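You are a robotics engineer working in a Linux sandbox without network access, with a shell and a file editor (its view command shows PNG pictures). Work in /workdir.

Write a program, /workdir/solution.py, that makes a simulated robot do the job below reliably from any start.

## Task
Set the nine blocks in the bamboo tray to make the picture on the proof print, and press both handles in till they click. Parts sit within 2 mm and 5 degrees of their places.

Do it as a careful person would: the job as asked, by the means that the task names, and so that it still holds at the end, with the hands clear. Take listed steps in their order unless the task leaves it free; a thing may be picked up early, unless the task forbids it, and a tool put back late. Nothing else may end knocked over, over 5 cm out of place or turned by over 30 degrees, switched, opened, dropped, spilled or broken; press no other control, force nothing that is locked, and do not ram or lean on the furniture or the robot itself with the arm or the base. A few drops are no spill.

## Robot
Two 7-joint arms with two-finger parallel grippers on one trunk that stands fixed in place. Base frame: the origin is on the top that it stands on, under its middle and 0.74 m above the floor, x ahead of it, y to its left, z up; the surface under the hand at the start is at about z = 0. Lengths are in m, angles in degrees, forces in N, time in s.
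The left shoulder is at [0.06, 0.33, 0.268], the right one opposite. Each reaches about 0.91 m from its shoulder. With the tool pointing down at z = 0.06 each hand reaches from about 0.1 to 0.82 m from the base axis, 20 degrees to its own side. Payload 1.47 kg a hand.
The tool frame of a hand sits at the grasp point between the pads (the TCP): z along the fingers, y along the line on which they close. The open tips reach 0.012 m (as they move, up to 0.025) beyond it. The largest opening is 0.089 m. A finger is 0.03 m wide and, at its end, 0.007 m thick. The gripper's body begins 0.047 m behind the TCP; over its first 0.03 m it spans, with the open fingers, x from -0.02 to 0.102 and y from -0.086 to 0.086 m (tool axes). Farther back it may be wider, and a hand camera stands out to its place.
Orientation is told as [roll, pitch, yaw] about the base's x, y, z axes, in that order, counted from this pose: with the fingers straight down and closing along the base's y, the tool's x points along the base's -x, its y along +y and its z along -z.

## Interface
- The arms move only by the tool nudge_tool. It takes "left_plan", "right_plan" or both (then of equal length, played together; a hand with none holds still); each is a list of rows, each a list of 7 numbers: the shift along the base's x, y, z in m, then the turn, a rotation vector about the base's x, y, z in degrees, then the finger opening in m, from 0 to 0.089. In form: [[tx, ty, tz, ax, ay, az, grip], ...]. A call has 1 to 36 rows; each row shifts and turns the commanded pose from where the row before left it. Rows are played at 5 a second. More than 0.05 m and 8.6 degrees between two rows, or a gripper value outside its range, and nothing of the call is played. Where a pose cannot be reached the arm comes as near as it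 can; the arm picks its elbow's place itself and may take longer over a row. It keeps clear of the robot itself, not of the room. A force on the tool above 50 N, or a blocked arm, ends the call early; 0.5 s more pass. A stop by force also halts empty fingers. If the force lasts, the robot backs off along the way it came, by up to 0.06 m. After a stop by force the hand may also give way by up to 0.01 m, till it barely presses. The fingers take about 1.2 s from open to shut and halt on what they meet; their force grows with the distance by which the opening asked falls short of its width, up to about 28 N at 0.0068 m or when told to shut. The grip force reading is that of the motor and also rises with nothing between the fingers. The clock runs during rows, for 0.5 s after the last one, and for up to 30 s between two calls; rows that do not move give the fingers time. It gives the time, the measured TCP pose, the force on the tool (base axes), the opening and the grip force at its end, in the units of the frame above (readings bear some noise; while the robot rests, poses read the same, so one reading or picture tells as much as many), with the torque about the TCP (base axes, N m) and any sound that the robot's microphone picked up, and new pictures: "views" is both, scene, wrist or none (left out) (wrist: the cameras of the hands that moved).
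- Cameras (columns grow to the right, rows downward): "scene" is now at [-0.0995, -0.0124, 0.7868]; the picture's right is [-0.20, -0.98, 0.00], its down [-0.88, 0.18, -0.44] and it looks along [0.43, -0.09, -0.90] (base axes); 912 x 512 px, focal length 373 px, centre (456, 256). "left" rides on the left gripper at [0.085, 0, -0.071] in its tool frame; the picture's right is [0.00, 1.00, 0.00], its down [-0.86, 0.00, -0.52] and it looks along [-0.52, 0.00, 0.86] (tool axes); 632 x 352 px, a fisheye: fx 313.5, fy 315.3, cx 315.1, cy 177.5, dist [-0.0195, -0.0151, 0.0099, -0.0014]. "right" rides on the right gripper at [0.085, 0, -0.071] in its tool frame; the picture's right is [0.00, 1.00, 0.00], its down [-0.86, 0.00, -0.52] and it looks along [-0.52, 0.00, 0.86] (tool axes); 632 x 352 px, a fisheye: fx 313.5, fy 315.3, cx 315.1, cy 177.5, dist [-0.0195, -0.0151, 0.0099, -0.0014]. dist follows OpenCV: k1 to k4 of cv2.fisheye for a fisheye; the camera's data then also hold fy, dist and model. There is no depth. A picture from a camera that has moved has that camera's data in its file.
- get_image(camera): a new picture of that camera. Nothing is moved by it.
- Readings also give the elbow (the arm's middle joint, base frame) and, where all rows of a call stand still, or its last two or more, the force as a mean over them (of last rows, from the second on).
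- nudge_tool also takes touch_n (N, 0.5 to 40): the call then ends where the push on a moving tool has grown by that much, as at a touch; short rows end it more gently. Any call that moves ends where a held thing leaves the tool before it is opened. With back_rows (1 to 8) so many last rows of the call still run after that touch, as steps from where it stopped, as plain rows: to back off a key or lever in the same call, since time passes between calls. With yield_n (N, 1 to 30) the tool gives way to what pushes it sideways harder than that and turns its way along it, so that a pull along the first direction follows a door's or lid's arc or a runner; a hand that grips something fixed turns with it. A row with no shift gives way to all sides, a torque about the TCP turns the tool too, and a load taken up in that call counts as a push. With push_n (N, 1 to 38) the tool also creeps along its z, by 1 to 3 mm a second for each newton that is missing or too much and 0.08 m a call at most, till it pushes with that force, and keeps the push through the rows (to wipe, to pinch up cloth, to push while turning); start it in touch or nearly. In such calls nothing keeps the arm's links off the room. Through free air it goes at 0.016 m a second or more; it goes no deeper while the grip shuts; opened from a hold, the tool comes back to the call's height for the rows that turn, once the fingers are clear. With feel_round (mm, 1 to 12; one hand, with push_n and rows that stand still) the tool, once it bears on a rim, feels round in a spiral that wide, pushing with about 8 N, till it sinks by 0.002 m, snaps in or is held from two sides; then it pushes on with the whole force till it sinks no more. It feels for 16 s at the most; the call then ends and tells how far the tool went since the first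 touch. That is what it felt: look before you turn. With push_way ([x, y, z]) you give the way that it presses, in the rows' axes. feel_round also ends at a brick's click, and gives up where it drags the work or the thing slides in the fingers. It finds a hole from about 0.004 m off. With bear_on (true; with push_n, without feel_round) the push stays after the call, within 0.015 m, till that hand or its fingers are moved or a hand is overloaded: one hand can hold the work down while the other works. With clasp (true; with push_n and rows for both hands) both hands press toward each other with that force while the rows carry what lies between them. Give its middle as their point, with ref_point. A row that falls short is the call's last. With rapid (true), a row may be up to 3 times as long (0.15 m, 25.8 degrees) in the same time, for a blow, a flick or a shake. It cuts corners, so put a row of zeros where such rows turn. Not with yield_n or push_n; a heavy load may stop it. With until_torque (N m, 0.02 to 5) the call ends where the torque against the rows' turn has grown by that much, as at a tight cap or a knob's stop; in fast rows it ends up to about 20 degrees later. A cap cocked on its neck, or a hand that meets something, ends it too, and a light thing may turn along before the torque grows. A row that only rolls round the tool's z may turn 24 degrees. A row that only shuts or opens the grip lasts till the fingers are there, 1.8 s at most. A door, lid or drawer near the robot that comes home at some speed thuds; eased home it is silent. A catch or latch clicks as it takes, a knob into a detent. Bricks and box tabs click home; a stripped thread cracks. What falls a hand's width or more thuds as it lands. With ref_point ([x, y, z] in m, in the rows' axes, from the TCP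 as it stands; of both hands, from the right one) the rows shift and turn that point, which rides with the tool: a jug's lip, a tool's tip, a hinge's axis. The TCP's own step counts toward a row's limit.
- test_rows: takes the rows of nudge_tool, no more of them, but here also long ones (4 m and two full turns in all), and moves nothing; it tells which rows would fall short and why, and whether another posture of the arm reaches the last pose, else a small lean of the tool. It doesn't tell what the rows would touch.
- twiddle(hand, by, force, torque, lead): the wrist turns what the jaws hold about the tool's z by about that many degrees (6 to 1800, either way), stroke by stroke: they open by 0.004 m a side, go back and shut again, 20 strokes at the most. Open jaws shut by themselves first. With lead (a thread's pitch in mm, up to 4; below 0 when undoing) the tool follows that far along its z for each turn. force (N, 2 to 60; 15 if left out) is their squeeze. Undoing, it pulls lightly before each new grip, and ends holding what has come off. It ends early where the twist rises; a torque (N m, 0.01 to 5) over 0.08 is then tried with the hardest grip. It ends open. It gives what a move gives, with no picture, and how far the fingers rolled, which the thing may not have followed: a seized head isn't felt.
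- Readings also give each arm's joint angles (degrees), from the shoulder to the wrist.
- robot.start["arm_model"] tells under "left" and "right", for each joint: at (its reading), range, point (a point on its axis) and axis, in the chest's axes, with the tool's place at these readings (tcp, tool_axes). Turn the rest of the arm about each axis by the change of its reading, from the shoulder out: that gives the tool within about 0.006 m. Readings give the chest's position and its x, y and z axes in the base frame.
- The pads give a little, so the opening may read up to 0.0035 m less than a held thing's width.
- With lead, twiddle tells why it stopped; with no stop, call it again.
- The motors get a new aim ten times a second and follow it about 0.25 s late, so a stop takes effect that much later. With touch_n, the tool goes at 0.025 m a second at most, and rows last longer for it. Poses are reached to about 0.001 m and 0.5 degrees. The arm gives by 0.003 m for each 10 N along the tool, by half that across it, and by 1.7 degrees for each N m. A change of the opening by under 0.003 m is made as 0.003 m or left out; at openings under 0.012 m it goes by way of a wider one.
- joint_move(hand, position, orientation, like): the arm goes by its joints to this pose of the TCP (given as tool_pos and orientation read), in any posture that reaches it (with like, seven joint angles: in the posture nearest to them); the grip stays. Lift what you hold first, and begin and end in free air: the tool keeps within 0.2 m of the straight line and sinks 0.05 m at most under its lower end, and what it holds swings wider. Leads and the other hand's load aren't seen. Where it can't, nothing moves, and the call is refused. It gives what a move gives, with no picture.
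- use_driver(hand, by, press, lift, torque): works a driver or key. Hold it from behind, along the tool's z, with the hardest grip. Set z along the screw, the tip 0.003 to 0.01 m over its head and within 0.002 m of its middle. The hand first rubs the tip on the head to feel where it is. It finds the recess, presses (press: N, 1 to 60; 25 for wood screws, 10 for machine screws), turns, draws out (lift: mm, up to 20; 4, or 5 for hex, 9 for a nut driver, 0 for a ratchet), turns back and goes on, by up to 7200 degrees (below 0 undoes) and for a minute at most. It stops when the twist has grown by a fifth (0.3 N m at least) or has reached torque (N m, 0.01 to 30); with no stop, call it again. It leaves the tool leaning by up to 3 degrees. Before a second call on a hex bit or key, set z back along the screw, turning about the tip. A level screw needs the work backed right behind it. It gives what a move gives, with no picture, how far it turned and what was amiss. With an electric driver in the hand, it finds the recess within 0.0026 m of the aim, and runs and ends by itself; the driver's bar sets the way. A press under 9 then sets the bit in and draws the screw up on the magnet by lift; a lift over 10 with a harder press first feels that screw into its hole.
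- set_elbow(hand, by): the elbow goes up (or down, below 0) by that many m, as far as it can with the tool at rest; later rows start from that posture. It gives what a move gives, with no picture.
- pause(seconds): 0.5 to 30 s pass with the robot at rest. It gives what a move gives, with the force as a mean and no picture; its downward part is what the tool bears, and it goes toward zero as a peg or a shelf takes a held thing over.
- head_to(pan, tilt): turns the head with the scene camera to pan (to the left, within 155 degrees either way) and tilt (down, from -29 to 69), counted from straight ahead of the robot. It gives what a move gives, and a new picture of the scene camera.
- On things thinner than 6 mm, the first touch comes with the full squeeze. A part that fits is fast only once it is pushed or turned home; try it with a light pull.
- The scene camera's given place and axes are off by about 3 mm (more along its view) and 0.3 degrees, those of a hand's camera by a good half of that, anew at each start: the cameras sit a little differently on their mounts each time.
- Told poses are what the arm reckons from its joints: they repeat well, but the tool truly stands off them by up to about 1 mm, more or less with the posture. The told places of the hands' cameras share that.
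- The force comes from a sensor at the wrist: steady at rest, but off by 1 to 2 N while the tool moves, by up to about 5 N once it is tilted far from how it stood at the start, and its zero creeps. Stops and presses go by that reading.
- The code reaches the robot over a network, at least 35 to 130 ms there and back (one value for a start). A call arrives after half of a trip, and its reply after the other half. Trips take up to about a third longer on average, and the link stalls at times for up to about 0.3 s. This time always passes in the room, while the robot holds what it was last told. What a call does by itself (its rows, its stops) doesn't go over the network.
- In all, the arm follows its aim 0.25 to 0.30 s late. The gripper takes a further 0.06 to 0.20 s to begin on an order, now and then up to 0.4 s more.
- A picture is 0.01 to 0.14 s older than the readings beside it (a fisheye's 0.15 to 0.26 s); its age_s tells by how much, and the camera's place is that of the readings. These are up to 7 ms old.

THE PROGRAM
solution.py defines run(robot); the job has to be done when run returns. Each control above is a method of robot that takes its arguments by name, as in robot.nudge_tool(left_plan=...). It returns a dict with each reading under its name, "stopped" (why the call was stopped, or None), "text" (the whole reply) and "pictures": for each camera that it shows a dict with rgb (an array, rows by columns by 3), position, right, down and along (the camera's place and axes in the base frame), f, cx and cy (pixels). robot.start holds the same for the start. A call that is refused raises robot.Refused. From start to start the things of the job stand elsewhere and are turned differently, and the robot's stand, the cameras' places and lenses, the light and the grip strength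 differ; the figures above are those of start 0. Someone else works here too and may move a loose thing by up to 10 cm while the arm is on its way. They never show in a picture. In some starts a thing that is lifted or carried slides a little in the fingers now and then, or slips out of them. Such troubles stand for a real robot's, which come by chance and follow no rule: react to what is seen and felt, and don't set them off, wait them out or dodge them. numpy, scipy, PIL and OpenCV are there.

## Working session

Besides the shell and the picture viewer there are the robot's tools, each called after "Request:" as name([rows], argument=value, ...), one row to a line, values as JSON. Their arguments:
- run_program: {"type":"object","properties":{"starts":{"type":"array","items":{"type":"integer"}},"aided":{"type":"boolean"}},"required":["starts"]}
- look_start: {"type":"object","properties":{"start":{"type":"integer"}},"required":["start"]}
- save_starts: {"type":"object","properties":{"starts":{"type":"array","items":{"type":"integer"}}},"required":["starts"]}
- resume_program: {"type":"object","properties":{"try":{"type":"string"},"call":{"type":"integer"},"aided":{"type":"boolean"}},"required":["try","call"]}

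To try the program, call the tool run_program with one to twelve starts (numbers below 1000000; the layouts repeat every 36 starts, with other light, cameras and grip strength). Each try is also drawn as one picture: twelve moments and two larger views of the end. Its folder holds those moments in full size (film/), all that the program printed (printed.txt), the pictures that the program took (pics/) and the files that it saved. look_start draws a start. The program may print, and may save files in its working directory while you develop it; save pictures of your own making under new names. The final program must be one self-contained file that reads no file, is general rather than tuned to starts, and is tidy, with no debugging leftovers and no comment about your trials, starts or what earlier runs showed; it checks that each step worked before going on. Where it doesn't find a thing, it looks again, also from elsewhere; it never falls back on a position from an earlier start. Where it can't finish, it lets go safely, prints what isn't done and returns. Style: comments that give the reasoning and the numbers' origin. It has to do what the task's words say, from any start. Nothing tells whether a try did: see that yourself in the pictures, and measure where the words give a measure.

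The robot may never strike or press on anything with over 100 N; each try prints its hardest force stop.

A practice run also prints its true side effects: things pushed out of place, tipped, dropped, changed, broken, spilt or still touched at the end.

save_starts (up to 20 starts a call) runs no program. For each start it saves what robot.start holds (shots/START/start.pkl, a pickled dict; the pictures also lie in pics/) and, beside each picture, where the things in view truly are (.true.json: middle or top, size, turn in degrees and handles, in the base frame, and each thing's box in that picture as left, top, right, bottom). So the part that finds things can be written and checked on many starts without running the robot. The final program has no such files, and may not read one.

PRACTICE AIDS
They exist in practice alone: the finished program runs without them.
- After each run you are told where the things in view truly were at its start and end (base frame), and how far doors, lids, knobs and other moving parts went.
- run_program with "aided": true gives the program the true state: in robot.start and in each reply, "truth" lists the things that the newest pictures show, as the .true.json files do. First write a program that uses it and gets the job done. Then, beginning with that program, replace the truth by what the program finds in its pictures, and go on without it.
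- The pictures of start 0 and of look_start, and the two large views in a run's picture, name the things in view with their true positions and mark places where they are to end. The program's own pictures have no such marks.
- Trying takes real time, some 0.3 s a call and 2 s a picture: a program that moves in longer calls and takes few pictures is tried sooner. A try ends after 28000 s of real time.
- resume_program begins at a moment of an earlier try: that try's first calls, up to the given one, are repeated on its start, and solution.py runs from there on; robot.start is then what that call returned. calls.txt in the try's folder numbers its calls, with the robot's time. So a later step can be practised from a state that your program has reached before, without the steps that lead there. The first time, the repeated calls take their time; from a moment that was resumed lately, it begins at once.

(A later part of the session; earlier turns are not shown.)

View /workdir/tmp/a.jpg

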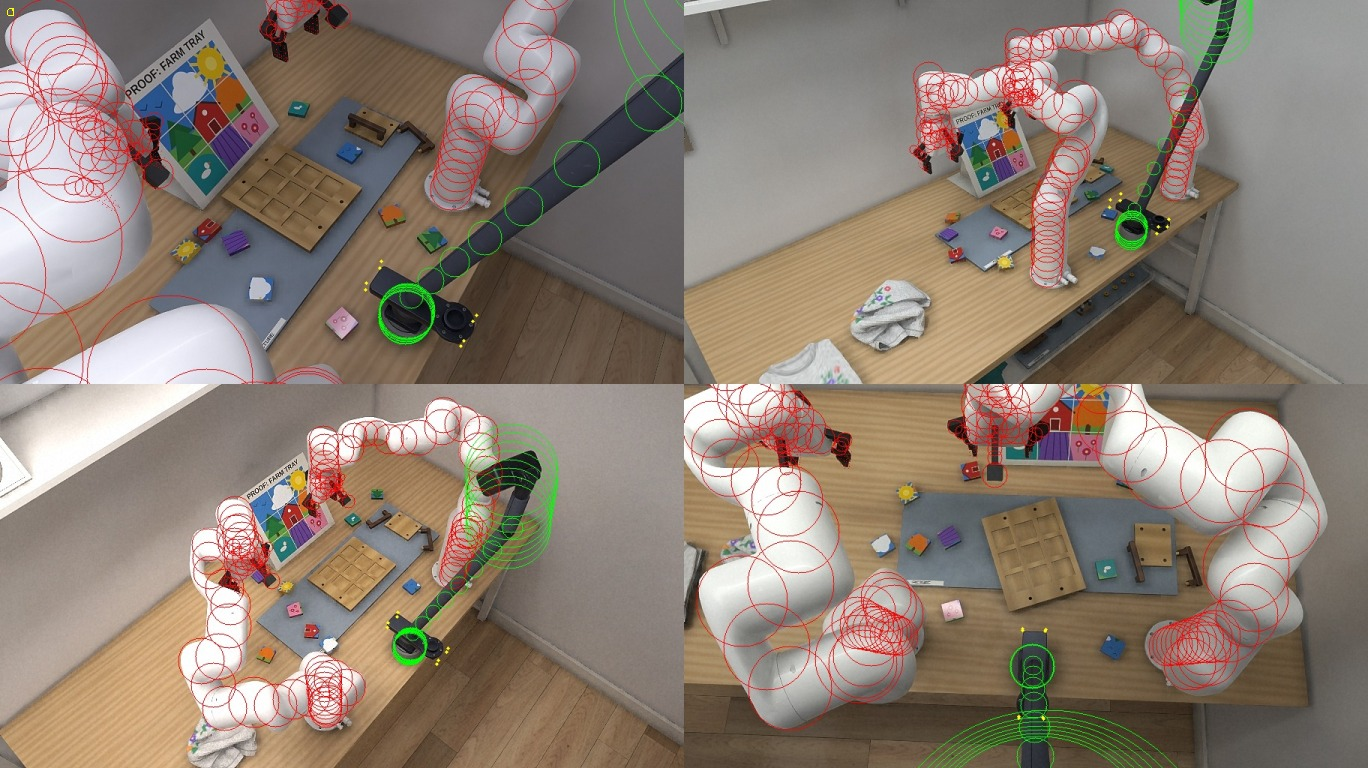

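```bash
cd /workdir && ls -la . src runs && cat src/p1_geometry.py
```

```text
.:
total 80
drwxr-xr-x  8 agent agent 4096 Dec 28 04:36 .
drwxr-xr-x 22 root  root  4096 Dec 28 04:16 ..
-rw-r--r--  1 agent agent 1471 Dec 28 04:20 exp1.py
-rw-r--r--  1 agent agent 2807 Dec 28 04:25 exp2.py
-rw-r--r--  1 agent agent 3160 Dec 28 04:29 exp3.py
-rw-r--r--  1 agent agent 2039 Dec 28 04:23 geo.py
-rw-r--r--  1 agent agent 1615 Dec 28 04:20 lib0.py
-rw-r--r--  1 agent agent  834 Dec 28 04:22 mont.py
drwxr-xr-x  2 agent agent 4096 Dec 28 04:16 pics
drwxr-xr-x  6 agent agent 4096 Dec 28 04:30 runs
drwxr-xr-x 38 agent agent 4096 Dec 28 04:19 shots
-rw-r--r--  1 agent agent 4775 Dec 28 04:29 solution.py
drwxr-xr-x  2 agent agent 4096 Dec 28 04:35 src
drwxr-xr-x  3 agent agent 4096 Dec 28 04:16 start0
-rw-r--r--  1 agent agent  841 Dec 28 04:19 survey.py
-rw-r--r--  1 agent agent  956 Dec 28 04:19 survey2.py
-rw-r--r--  1 agent agent 2150 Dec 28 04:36 t_carve.py
-rw-r--r--  1 agent agent 1153 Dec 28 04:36 t_kin.py
drwxr-xr-x  2 agent agent 4096 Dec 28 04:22 tmp

runs:
total 24
drwxr-xr-x 6 agent agent 4096 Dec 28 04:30 .
drwxr-xr-x 8 agent agent 4096 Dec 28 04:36 ..
drwxr-xr-x 3 agent agent 4096 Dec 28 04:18 002_start1
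drwxr-xr-x 4 agent agent 4096 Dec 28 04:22 004_start0
drwxr-xr-x 4 agent agent 4096 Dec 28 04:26 005_start0
drwxr-xr-x 4 agent agent 4096 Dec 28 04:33 006_start1

src:
total 24
drwxr-xr-x 2 agent agent  4096 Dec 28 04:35 .
drwxr-xr-x 8 agent agent  4096 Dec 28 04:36 ..
-rw-r--r-- 1 agent agent 12449 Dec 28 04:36 p1_geometry.py
import itertools

import cv2
import numpy as np
from scipy.optimize import least_squares
from scipy.spatial.transform import Rotation

# ------------------------------------------------------------------------------------------
# The parts, in m, as measured in rectified close-up pictures
# ------------------------------------------------------------------------------------------
BLOCK = np.array([.023, .023, .006])     # half sizes; a block's frame is at its middle, with the
#                                          picture on +z, its right along +x and its top along +y
TRAY = np.array([.124, .098, .008])      # half sizes; the tray's frame is on its top face
POCKET, PITCH, POCKET_DEPTH = .0236, .060, .004          # half width: 0.6 mm of play a side
HOLE_X, HOLE_Y, HOLE_R = .108, .040, .00425
BOARD = np.array([.350, .125, .0055])    # half sizes; the board's frame is on its top face
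BOARD_TOP = 2 * BOARD[2]
TRAY_TOP = BOARD_TOP + 2 * TRAY[2]
HOLDER_AT, HOLDER = np.array([.290, 0, .005]), np.array([.046, .055, .005])   # plate on the board
# A handle's frame is at its middle, y along the bar, z up when it stands.
BAR_AT, BAR, BAR_ROUND = np.array([0, 0, .0155]), np.array([.007, .052, .0065]), .002
POST_Z, POST = -.0025, np.array([.0068, .0068, .0115])
PEG_R, PEG_LENGTH, HANDLE_FOOT = .004, .008, -.022

X, Y, Z = np.eye(3)
DOWN = np.diag([-1., 1., -1.])           # the tool's axes at orientation [0, 0, 0]


# ------------------------------------------------------------------------------------------
# Poses (4 x 4 matrices) and solids
# ------------------------------------------------------------------------------------------
def pose(p=(0, 0, 0), R=np.eye(3)):
    T = np.eye(4)
    T[:3, :3], T[:3, 3] = R, p
    return T


def turn(axis, degrees):
    """A pose that only turns about an axis through the origin."""
    return pose(R=Rotation.from_rotvec(np.radians(degrees) * np.asarray(axis, float)).as_matrix())


def flat(x, y, z, yaw):
    return pose((x, y, z)) @ turn(Z, yaw)


def inv(T):
    return pose(-T[:3, 3] @ T[:3, :3], T[:3, :3].T)


def apply(T, points):
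    """Points (n, 3) under one pose, or under each of a stack of poses."""
    return np.asarray(points) @ np.swapaxes(T[..., :3, :3], -1, -2) + (
        T[:3, 3] if T.ndim == 2 else T[..., None, :3, 3])


def shifted(T, by):
    return pose(by) @ T


def varied(T, x):
    """T shifted by x[:3] and turned about its own origin by the rotation vector x[3:] (rad)."""
    return pose(T[:3, 3] + x[:3], Rotation.from_rotvec(x[3:]).as_matrix() @ T[:3, :3])


def difference(A, B):
    """The x for which varied(A, x) is B."""
    return np.r_[B[:3, 3] - A[:3, 3], Rotation.from_matrix(B[:3, :3] @ A[:3, :3].T).as_rotvec()]


def apart(A, B):
    """Distance (m) and angle (degrees) between two poses."""
    d = difference(A, B)
    return np.linalg.norm(d[:3]), np.degrees(np.linalg.norm(d[3:]))


def tilt(axis):
    """Degrees between a unit vector and straight up."""
    return np.degrees(np.arccos(np.clip(axis[2], -1, 1)))


def unit(v):
    return v / np.maximum(np.linalg.norm(v, axis=-1, keepdims=True), 1e-12)


def lattice(*axes):
    return np.array(list(itertools.product(*axes)), float)


def box_gap(points, T, half):
    """Signed distance of points from a box."""
    d = np.abs((points - T[:3, 3]) @ T[:3, :3]) - half
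    return np.linalg.norm(np.maximum(d, 0), axis=-1) + np.minimum(d.max(-1), 0)


def rod_gap(points, a, b, radius):
    """Signed distance of points from a rod with round ends."""
    a, way = np.asarray(a), np.subtract(b, a)
    along = np.clip((points - a) @ way / (way @ way), 0, 1)
    return np.linalg.norm(points - a - along[..., None] * way, axis=-1) - radius


def box_hides(eye, points, T, half):
    """For each point: does the line from the eye to it pass through the box?"""
    start = (eye - T[:3, 3]) @ T[:3, :3]
    way = (points - eye) @ T[:3, :3]
    way = np.where(np.abs(way) < 1e-9, 1e-9, way)
    a, b = (-half - start) / way, (half - start) / way
    enters, leaves = np.minimum(a, b).max(-1), np.maximum(a, b).min(-1)
    return (enters < leaves) & (enters < 1) & (leaves > 0)


def balls_hide(eye, points, balls):
    """For each point: does the line from the eye to it pass through one of the balls (n, 4)?"""
    way = points - eye
    length = np.linalg.norm(way, axis=-1, keepdims=True)
    to = balls[:, :3] - eye
    along = (way / length) @ to.T
    near = np.clip(along, 0, length)
    return ((to ** 2).sum(1) - 2 * near * along + near ** 2 < balls[:, 3] ** 2).any(-1)


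def ball_row(a, b, radius, n):
    return np.c_[np.linspace(a, b, n), np.full(n, radius)]


# ------------------------------------------------------------------------------------------
# The robot's shape and kinematics
# ------------------------------------------------------------------------------------------
# Link offsets: robot.start["arm_model"] wound back to all joints at zero, where the axes
# are z, y, z, y, z, y, z. The left arm counts its z joints the other way round.
UPPER, FORE, WRIST = np.array([[.0525, 0, .293], [-.0775, 0, .3425], [-.076, 0, .2468]])
FLIP = np.diag([-1., -1., 1.])
CAMERA_AT = np.array([.085, 0, -.071])                   # in the tool's frame
CAMERA_AXES = np.array([[0, 1, 0], [-.8564, 0, -.5163], [-.5163, 0, .8564]]).T

# Outlines as balls (x, y, z, radius), laid over side views of the robot. These are links 2 to 6
# of the right arm, each in its own frame; the left arm is its mirror image.
LINK_BALLS = [
    np.vstack([ball_row((0, .07, 0), (0, .07, .11), .049, 3), [[0, .03, 0, .05], [0, .02, .115, .05]]]),
    np.vstack([ball_row((0, 0, .16), (.015, 0, .225), .048, 2), [[.0525, .005, .293, .054]]]),
    np.vstack([ball_row((0, -.075, 0), (-.0775, -.075, .085), .049, 3),
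               ball_row((-.0775, -.025, .085), (-.0775, 0, .145), .048, 2)]),
    np.vstack([ball_row((0, 0, -.15), (0, -.015, -.11), .043, 2),
               ball_row((0, -.05, -.07), (0, -.058, 0), .037, 3)]),
    np.vstack([ball_row((-.076, 0, .075), (-.076, 0, -.015), .043, 4),
               [[-.035, 0, .01, .045], [0, 0, 0, .038]]])]
BODY_BALLS = np.vstack([ball_row((0, -.032, -.068), (0, .032, -.068), .027, 4),
                        ball_row((0, -.022, -.100), (0, .022, -.100), .035, 3),
                        ball_row((0, -.014, -.135), (0, .014, -.135), .040, 2),
                        ball_row((-.043, 0, -.092), (-.043, 0, -.110), .019, 2),
                        ball_row((.048, 0, -.113), (.072, 0, -.098), .012, 3),
                        [[.093, 0, -.081, .021]]])
# The mast between the arms: a foot, a bracket that juts forward and a pole that leans back.
MAST_RODS = [((0, 0, 0), (0, 0, .035), .053), ((0, 0, .1), (-.16, 0, .72), .022),
             ((-.15, 0, .72), (-.12, 0, .85), .085)]
MAST_BRACKET = (pose((-.016, 0, .096)), np.array([.094, .026, .014]))


def tip_reach(width):
    """How far the finger tips stand beyond the TCP (touched down on the table at each opening)."""
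    return float(np.interp(width, [0, .014, .030, .046, .058, .070, .089],
                           [.0250, .0252, .0250, .0235, .0215, .0188, .0123]))


def finger_boxes(width):
    """The fingers in the tool's frame: a thin end, and a thicker part 8 mm farther back."""
    tip = tip_reach(width)
    return [box for s in (-1, 1) for box in (
        (pose((0, s * (width / 2 + .0035), tip - .020)), np.array([.015, .0035, .020])),
        (pose((0, s * (width / 2 + .0060), tip - .026)), np.array([.015, .0060, .018])))]


def finger_balls(width):
    """Points on the fingers' edges, and balls on their linkages, in the tool's frame."""
    tip, inner = tip_reach(width), width / 2
    across = np.linspace(-.015, .015, 7)
    points = np.vstack([lattice(across[1:-1], (inner, inner + .007), [tip]),
                        lattice(across[::6], (inner, inner + .007), [tip - .002]),
                        lattice(across[::2], (inner, inner + .012), tip - np.array([.009, .02, .035]))])
    knuckle = (0, np.interp(width, [.014, .059, .089], [.046, .064, .074]),
               np.interp(width, [.014, .059, .089], [-.046, -.056, -.067]))
    one = np.vstack([np.c_[points, np.zeros(len(points))],
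                     ball_row((0, inner + .009, tip - .05), knuckle, .014, 3)])
    return np.vstack([one, one * [1, -1, 1, 1]])


def moved_balls(T, balls):
    centres = apply(T, balls[:, :3])
    return np.concatenate([centres, np.broadcast_to(balls[:, 3:], centres.shape[:-1] + (1,))], -1)


def axis_turns(axis, angles):
    """A stack of rotation matrices about the y (1) or z (2) axis."""
    i, j = (2, 0) if axis == 1 else (0, 1)
    R = np.zeros((len(angles), 3, 3))
    R[:, axis, axis] = 1
    R[:, i, i] = R[:, j, j] = np.cos(angles)
    R[:, j, i] = np.sin(angles)
    R[:, i, j] = -R[:, j, i]
    return R


def stacked(p, R):
    T = np.tile(np.eye(4), (len(R), 1, 1))
    T[:, :3, :3], T[:, :3, 3] = R, p
    return T


class Kinematics:
    """One arm. Joint angles are in degrees, as the robot reads them."""

    def __init__(self, side, start):
        model = start['arm_model'][side]
        self.shoulder = np.add(start['chest position'], model['point'][0])
        self.signs = np.where(np.arange(7) % 2 == 0, np.sign(model['axis'][0][2]), 1.)
        self.low, self.high = np.array(model['range']).T
        self.link_balls = [balls * [1, self.signs[0], 1, 1] for balls in LINK_BALLS]

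    def links(self, q):
        """Poses of links 2 to 6 and of the tool, for postures (n, 7)."""
        a = np.radians(np.atleast_2d(q) * self.signs).T
        R = list(itertools.accumulate((axis_turns(2 - j % 2, a[j]) for j in range(7)), np.matmul))
        elbow = self.shoulder + R[2] @ UPPER
        wrist = elbow + R[3] @ FORE
        return [stacked(p, r) for p, r in (
            (self.shoulder, R[1]), (self.shoulder, R[2]), (elbow, R[3]), (wrist, R[4]),
            (wrist, R[5]), (wrist + R[5] @ WRIST, R[6] @ FLIP))]

    def solve(self, T, step=3.):
        """All postures (n, 7) that reach T, for the last joint in steps. That joint fixes the
        wrist point, its distance the elbow angle, and the right angle between the fifth and
        the sixth axis the elbow's swivel (two ways); the shoulder can follow in two ways."""
        a7 = np.radians(np.arange(self.low[6] + 1, self.high[6], step))
        R6 = T[:3, :3] @ FLIP @ axis_turns(2, -a7)
        reach = T[:3, 3] - R6 @ WRIST - self.shoulder
        upper, fore = np.linalg.norm(UPPER), np.linalg.norm(FORE)
        bend = ((reach ** 2).sum(1) - upper ** 2 - fore ** 2) / (2 * upper * fore)
        a4 = (np.arccos(np.clip(bend, -1, 1)) + np.arctan2(UPPER[0], UPPER[2])
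              - np.arctan2(FORE[0], FORE[2]))
        R4 = axis_turns(1, a4)
        local = UPPER + R4 @ FORE
        lean = np.arctan2(local[:, 0], local[:, 2])[:, None]
        n, sixth = unit(reach), R6[:, :, 1]
        c = (n * sixth).sum(1)
        e = unit(sixth - c[:, None] * n)
        k = -c / np.sqrt(1 - c ** 2 + 1e-12) / np.tan(a4 - lean[:, 0])
        possible = (np.abs(bend) < 1) & (np.abs(k) < 1)
        found = []
        for swivel in (-1, 1):
            m = k[:, None] * e + swivel * np.sqrt(np.clip(1 - k ** 2, 0, 1))[:, None] * np.cross(n, e)
            R3 = np.stack([np.sin(lean) * n + np.cos(lean) * m, np.cross(n, m),
                           np.cos(lean) * n - np.sin(lean) * m], -1)
            R = np.swapaxes(R3 @ R4, 1, 2) @ R6
            a5, a6 = np.arctan2(-R[:, 0, 1], R[:, 1, 1]), np.arctan2(-R[:, 2, 0], R[:, 2, 2])
            for s in (-1, 1):
                a = np.c_[np.arctan2(s * R3[:, 1, 2], s * R3[:, 0, 2]),
                          s * np.arccos(np.clip(R3[:, 2, 2], -1, 1)),
                          np.arctan2(s * R3[:, 2, 1], -s * R3[:, 2, 0]), a4, a5, a6, a7]
                found.append(np.degrees(a[possible]) * self.signs)
        q = np.vstack(found)
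        return q[self.slack(q) > 0]

    def slack(self, q):
        """Degrees to the nearest joint limit."""
        return np.minimum(q - self.low, self.high - q).min(-1)

    def arm_balls(self, q):
        """The moving links as balls (postures, balls, 4), and the tool's poses."""
        *links, tool = self.links(q)
        return np.concatenate([moved_balls(*pair) for pair in zip(links, self.link_balls)], 1), tool

    def column_balls(self):
        """The column that carries the shoulder."""
        return ball_row(self.shoulder * [1, 1, 0], self.shoulder, .049, 9)
```

```bash
cd /workdir && cat lib0.py geo.py survey2.py mont.py && cat exp3.py
```

```text
import numpy as np, cv2, pickle
from scipy.spatial.transform import Rotation as Rot
R0=np.diag([-1.,1.,-1.])
def rpy(r,p,y): return Rot.from_euler('xyz',[r,p,y],degrees=True).as_matrix()@R0
class Bot:
    def __init__(s,robot):
        s.r=robot; s.last=robot.start; s.grip={'left':.089,'right':.089}; s.n=0
    def pose(s,h): return np.array(s.last[h+'_tool_pos']), rpy(*s.last[h+'_orientation'])
    def go(s,h,p=None,R=None,grip=None,step=.04,ang=8,rv=None,**kw):
        p0,Ra=s.pose(h)
        p=p0 if p is None else np.array(p,float); R=Ra if R is None else R
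        if grip is not None: s.grip[h]=grip
        d=p-p0; w=np.degrees(Rot.from_matrix(R@Ra.T).as_rotvec()) if rv is None else np.array(rv,float)
        n=int(max(1,np.ceil(np.linalg.norm(d)/step),np.ceil(np.linalg.norm(w)/ang)))
        rows=[[*(d/n),*(w/n),s.grip[h]]]*n
        rows=[[float(v) for v in r] for r in rows]
        for i in range(0,n,36):
            s.last=s.r.nudge_tool(**{h+'_plan':rows[i:i+36]},**kw)
            if s.last['stopped']: break
        print(h,'want',p.round(4),'got',s.last[h+'_tool_pos'],s.last[h+'_orientation'],'w',s.last[h+'_grip_width'],'F',s.last[h+'_ft_force'],'q',s.last[h+'_joint angles'],'t',s.last['time'],s.last['stopped'])
        return s.last
    def snap(s,c,tag=''):
        s.last=s.r.pause(seconds=0.5)
        r=s.r.get_image(camera=c)
        d={k:v for k,v in r.items() if k!='pictures'}; d.update({k:v for k,v in s.last.items() if k not in d and k!='pictures'}); d['pic']=r['pictures'][c]; d['cam']=c
        pickle.dump(d,open(f'snap{s.n:03d}_{tag}.pkl','wb')); s.n+=1
        return r
import numpy as np, cv2, json, pickle
from scipy.spatial.transform import Rotation as Rot
class Cam:
    def __init__(s,d):
        s.rgb=d['rgb']; s.p=np.array(d['position'],float); s.R=np.array([d['right'],d['down'],d['along']],float).T
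        s.fx=d['f']; s.fy=d.get('fy',d['f']); s.cx=d['cx']; s.cy=d['cy']; s.k=np.array(d['dist']) if 'dist' in d else None; s.model=d.get('model')
    def proj(s,P):
        c=(np.asarray(P,float)-s.p)@s.R
        if s.model=='fisheye':
            r=np.hypot(c[...,0],c[...,1])+1e-12; t=np.arctan2(r,c[...,2]); t2=t*t
            g=t*(1+t2*(s.k[0]+t2*(s.k[1]+t2*(s.k[2]+t2*s.k[3]))))/r
        else: g=1/np.maximum(c[...,2],1e-6)
        return np.stack([s.cx+s.fx*g*c[...,0],s.cy+s.fy*g*c[...,1]],-1)
    def ray(s,uv):
        uv=np.asarray(uv,float); x=(uv[...,0]-s.cx)/s.fx; y=(uv[...,1]-s.cy)/s.fy
        if s.model=='fisheye':
            td=np.hypot(x,y)+1e-12; t=td.copy()
            for _ in range(8):
                t2=t*t; t=td/(1+t2*(s.k[0]+t2*(s.k[1]+t2*(s.k[2]+t2*s.k[3]))))
            c=np.stack([np.sin(t)*x/td,np.sin(t)*y/td,np.cos(t)],-1)
        else: c=np.stack([x,y,np.ones_like(x)],-1); c/=np.linalg.norm(c,axis=-1,keepdims=True)
        return c@s.R.T
    def hit(s,uv,z):
        r=s.ray(uv); return s.p+r*((z-s.p[2])/r[...,2])[...,None]
    def rect(s,o,ex,ey,w,h,res):
        u=(np.arange(int(round(w/res)))+.5)*res-w/2; v=(np.arange(int(round(h/res)))+.5)*res-h/2
        P=np.array(o)+u[None,:,None]*np.array(ex)+v[:,None,None]*np.array(ey)
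        uv=s.proj(P).astype(np.float32)
        return cv2.remap(s.rgb,uv[...,0],uv[...,1],cv2.INTER_CUBIC)
def load(f):
    d=json.load(open(f[:-4]+'.json')); d['rgb']=cv2.imread(f)[...,::-1].copy(); return Cam(d)
def grid(im,res,step=.01):
    im=im[...,::-1].copy(); h,w=im.shape[:2]; o=im.copy()
    for k in range(-30,31):
        x=int(w/2+k*step/res); y=int(h/2+k*step/res); c=(0,0,255) if k==0 else (255,255,0)
        cv2.line(o,(x,0),(x,h),c,1); cv2.line(o,(0,y),(w,y),c,1)
    return cv2.addWeighted(o,.3,im,.7,0)
import json,pickle,numpy as np,cv2
def truth(s):
    th={};H=[]
    for c in ['scene','left','right']:
        for t in json.load(open(f'/workdir/shots/{s}/pics/000_{c}.true.json'))['things']:
            if t['name']=='tray handle':
                if not any(h['centre']==t['centre'] for h in H): H.append(t)
            else: th[t['name']]=t
    return th,H
if __name__=='__main__':
  names=set()
  for s in range(36):
    th,H=truth(s)
    names|=set(th)
    d=pickle.load(open(f'shots/{s}/start.pkl','rb'))
    f=lambda t:f"{t['centre']} {t['yaw']:.0f}/{t['tilt']}"
    print(s,'cam',d['pictures']['scene']['position'].round(2),'head' if 'head pan, tilt' in d else '','| tray',f(th['bamboo tray']),'| board',f(th['picture work board']),'| print',f(th['proof print']),'| nblk',sum('block' in n for n in th))
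    print('      H',[f(h) for h in H],' tilted:',[(n.split()[0],t['tilt']) for n,t in th.items() if 'block' in n and t['tilt']])
  print(names)
import sys,cv2,numpy as np
def mont(files,out,cols=2,scale=1.0):
    ims=[]
    for f in files:
        im=cv2.imread(f) if isinstance(f,str) else f.copy()
        if scale!=1: im=cv2.resize(im,None,fx=scale,fy=scale,interpolation=cv2.INTER_CUBIC if scale>1 else cv2.INTER_AREA)
        if isinstance(f,str): cv2.putText(im,f.split('/')[-1][:-4],(5,15),0,.5,(0,255,255),1)
        ims.append(im)
    h=max(i.shape[0] for i in ims); w=max(i.shape[1] for i in ims)
    ims=[cv2.copyMakeBorder(i,0,h-i.shape[0],0,w-i.shape[1],cv2.BORDER_CONSTANT) for i in ims]
    while len(ims)%cols: ims.append(np.zeros_like(ims[0]))
    cv2.imwrite(out,np.vstack([np.hstack(ims[i:i+cols]) for i in range(0,len(ims),cols)]),[cv2.IMWRITE_JPEG_QUALITY,92])
if __name__=='__main__':
    mont(sys.argv[4:],sys.argv[1],int(sys.argv[2]),float(sys.argv[3]))
def jm(b,h,p,o,like=None):
    t=b.last['time']
    try:
        kw={} if like is None else {'like':like}
        b.last=b.r.joint_move(hand=h,position=[float(v) for v in p],orientation=[float(v) for v in o],**kw)
        print('JM',h,p,o,'->',b.last[h+'_tool_pos'],b.last[h+'_orientation'],b.last[h+'_joint angles'],'dt',round(b.last['time']-t,1),b.last['stopped'])
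    except b.r.Refused as e: print('JM refused',h,p,o,e)
def T(b,name):
    r=b.r.get_image(camera='scene')
    return [t for t in r['truth'] if name in t['name']]
def tail(r): return r['text'].split('chest axes')[-1].split('\n',1)[-1] if '\n' in r['text'].split('chest axes')[-1] else ''
def run(robot):
    b=Bot(robot); h='right'
    jm(b,'left',[.3,.40,.30],[0,0,90])
    jm(b,h,[.3,-.3,.25],[0,0,-90])
    # blue block at .310,-.285 ; tray .353,-.112 yaw 178
    blk=T(b,'blue')[0]; print(blk); y=(blk['yaw']+180)%90-180
    c=np.array(blk['centre'])
    jm(b,h,c+[0,0,.1],[0,0,y]); b.go(h,grip=.058)
    b.go(h,c+[0,0,.06],rpy(0,0,y)); b.snap(h,'pregrasp')
    b.go(h,c+[0,0,.0225],rpy(0,0,y),step=.01); b.snap(h,'at')
    r=b.go(h,grip=0); print(r[h+'_gripper_force']); b.snap(h,'held')
    b.go(h,c+[0,0,.1]); b.snap(h,'held')
    tc=np.array([.353,-.112,.027]); R=rpy(0,0,-92)
    b.go(h,tc+[0,0,.06],R); b.snap(h,'hover')
    for off in ([0,0],[.001,0],[-.001,0],[0,.001],[0,-.001],[.003,0],[0,.003]):
        p=tc+[*off,0]
        b.go(h,p+[0,0,.033],R); 
        r=b.go(h,p+[0,0,.02],R,step=.001,touch_n=3); print('OFF',off,r[h+'_torque'],tail(r)); b.snap(h,'touch')
        if off[0]+off[1]>.002:
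            t=b.last['time']; b.last=r=robot.nudge_tool(right_plan=[[0,0,0,0,0,0,0]]*3,push_n=8,feel_round=4); print('FEEL',r[h+'_tool_pos'],r[h+'_ft_force'],r['time']-t,tail(r)); b.snap(h,'felt'); print(T(b,'bamboo'),T(b,'blue'))
    b.go(h,grip=.052); b.go(h,tc+[0,0,.07]); b.snap(h,'placed'); print(T(b,'bamboo'),T(b,'blue'))
    # standing handle .31,-.362,.035, bar along x
    b.go(h,tc+[0,0,.15],grip=.035)
    jm(b,h,[.31,-.362,.14],[0,0,-180]); b.snap(h,'handle')
    b.go(h,[.31,-.362,.066],rpy(0,0,-180),step=.01); r=b.go(h,grip=0); print(r[h+'_gripper_force']); b.snap(h,'hheld')
    r=b.go(h,[.31,-.362,.14],step=.005); b.snap(h,'hheld')
    t=T(b,'bamboo')[0]; a=np.radians(t['yaw']); p=np.array(t['centre'])+.108*np.array([np.cos(a),np.sin(a),0]); p[2]=0
    R=rpy(0,0,t['yaw']-270)
    b.go(h,p+[0,0,.14],R); b.snap(h,'hhover')
    for off in ([.003,0],[0,.003],[.0015,0],[0,.0015],[0,0]):
        q=p+[*off,0]
        b.go(h,q+[0,0,.085],R); b.snap(h,'hhover')
        r=b.go(h,q+[0,0,.068],R,step=.001,touch_n=4); print('OFF',off,r[h+'_torque'],tail(r))
    for f in (6,10,15,20,25,30,35,38):
        b.last=r=robot.nudge_tool(right_plan=[[0,0,0,0,0,0,0]]*8,push_n=f); print('PUSH',f,r[h+'_tool_pos'],r[h+'_ft_force'],r[h+'_torque'],r[h+'_grip_width'],tail(r))
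        if 'click' in r['text']: print(r); break
    b.snap(h,'pushed'); print(T(b,'handle'))
    b.go(h,grip=.035); b.go(h,p+[0,0,.14]); b.snap(h,'done'); print(T(b,'handle'))
    jm(b,h,[.3,-.3,.25],[0,0,-90])
    jm(b,h,[.6,-.36,.12],[0,0,-90])
    jm(b,h,[.58,.14,.12],[0,0,-90])
    b.snap('scene')
```

View /workdir/start0/pics/000_scene.png

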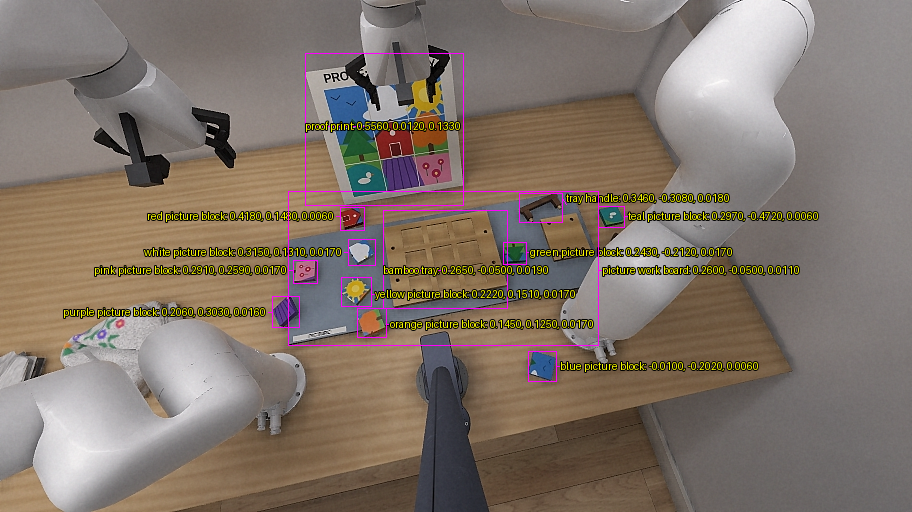

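```bash
cd /workdir && ls runs/004_start0/pics | grep png | tr '\n' ' '; ls runs/005_start0/pics | grep png | tr '\n' ' '; ls runs/006_start1/pics | grep png | tr '\n' ' '; python3 mont.py tmp/a.jpg 2 1.0 runs/005_start0/pics/046_*.png runs/004_start0/pics/008_*.png runs/004_start0/pics/045_*.png runs/004_start0/pics/050_*.png runs/006_start1/pics/008_*.png runs/006_start1/pics/027_*.png runs/006_start1/pics/077_*.png runs/006_start1/pics/112_*.png
```

```text
000_left.png 000_right.png 000_scene.png 004_right.png 008_right.png 011_right.png 015_right.png 018_right.png 022_right.png 025_right.png 029_right.png 033_right.png 036_right.png 040_right.png 045_right.png 050_left.png 053_left.png 057_left.png 061_left.png 069_left.png 076_left.png 083_left.png 090_left.png 097_left.png 104_left.png 000_left.png 000_right.png 000_scene.png 043_right.png 046_right.png 050_right.png 056_right.png 059_scene.png 062_right.png 066_right.png 069_right.png 073_right.png 076_right.png 080_right.png 000_left.png 000_right.png 000_scene.png 003_scene.png 008_right.png 012_right.png 015_right.png 019_right.png 022_right.png 027_right.png 032_right.png 037_right.png 041_right.png 046_right.png 051_right.png 055_right.png 056_scene.png 057_scene.png 061_right.png 065_right.png 066_scene.png 067_scene.png 071_right.png 072_scene.png 073_scene.png 077_right.png 082_right.png 086_right.png 087_scene.png 090_right.png 094_right.png 098_right.png 103_right.png 108_right.png 112_right.png 126_right.png 127_scene.png 131_right.png 132_scene.png 137_scene.png 
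```

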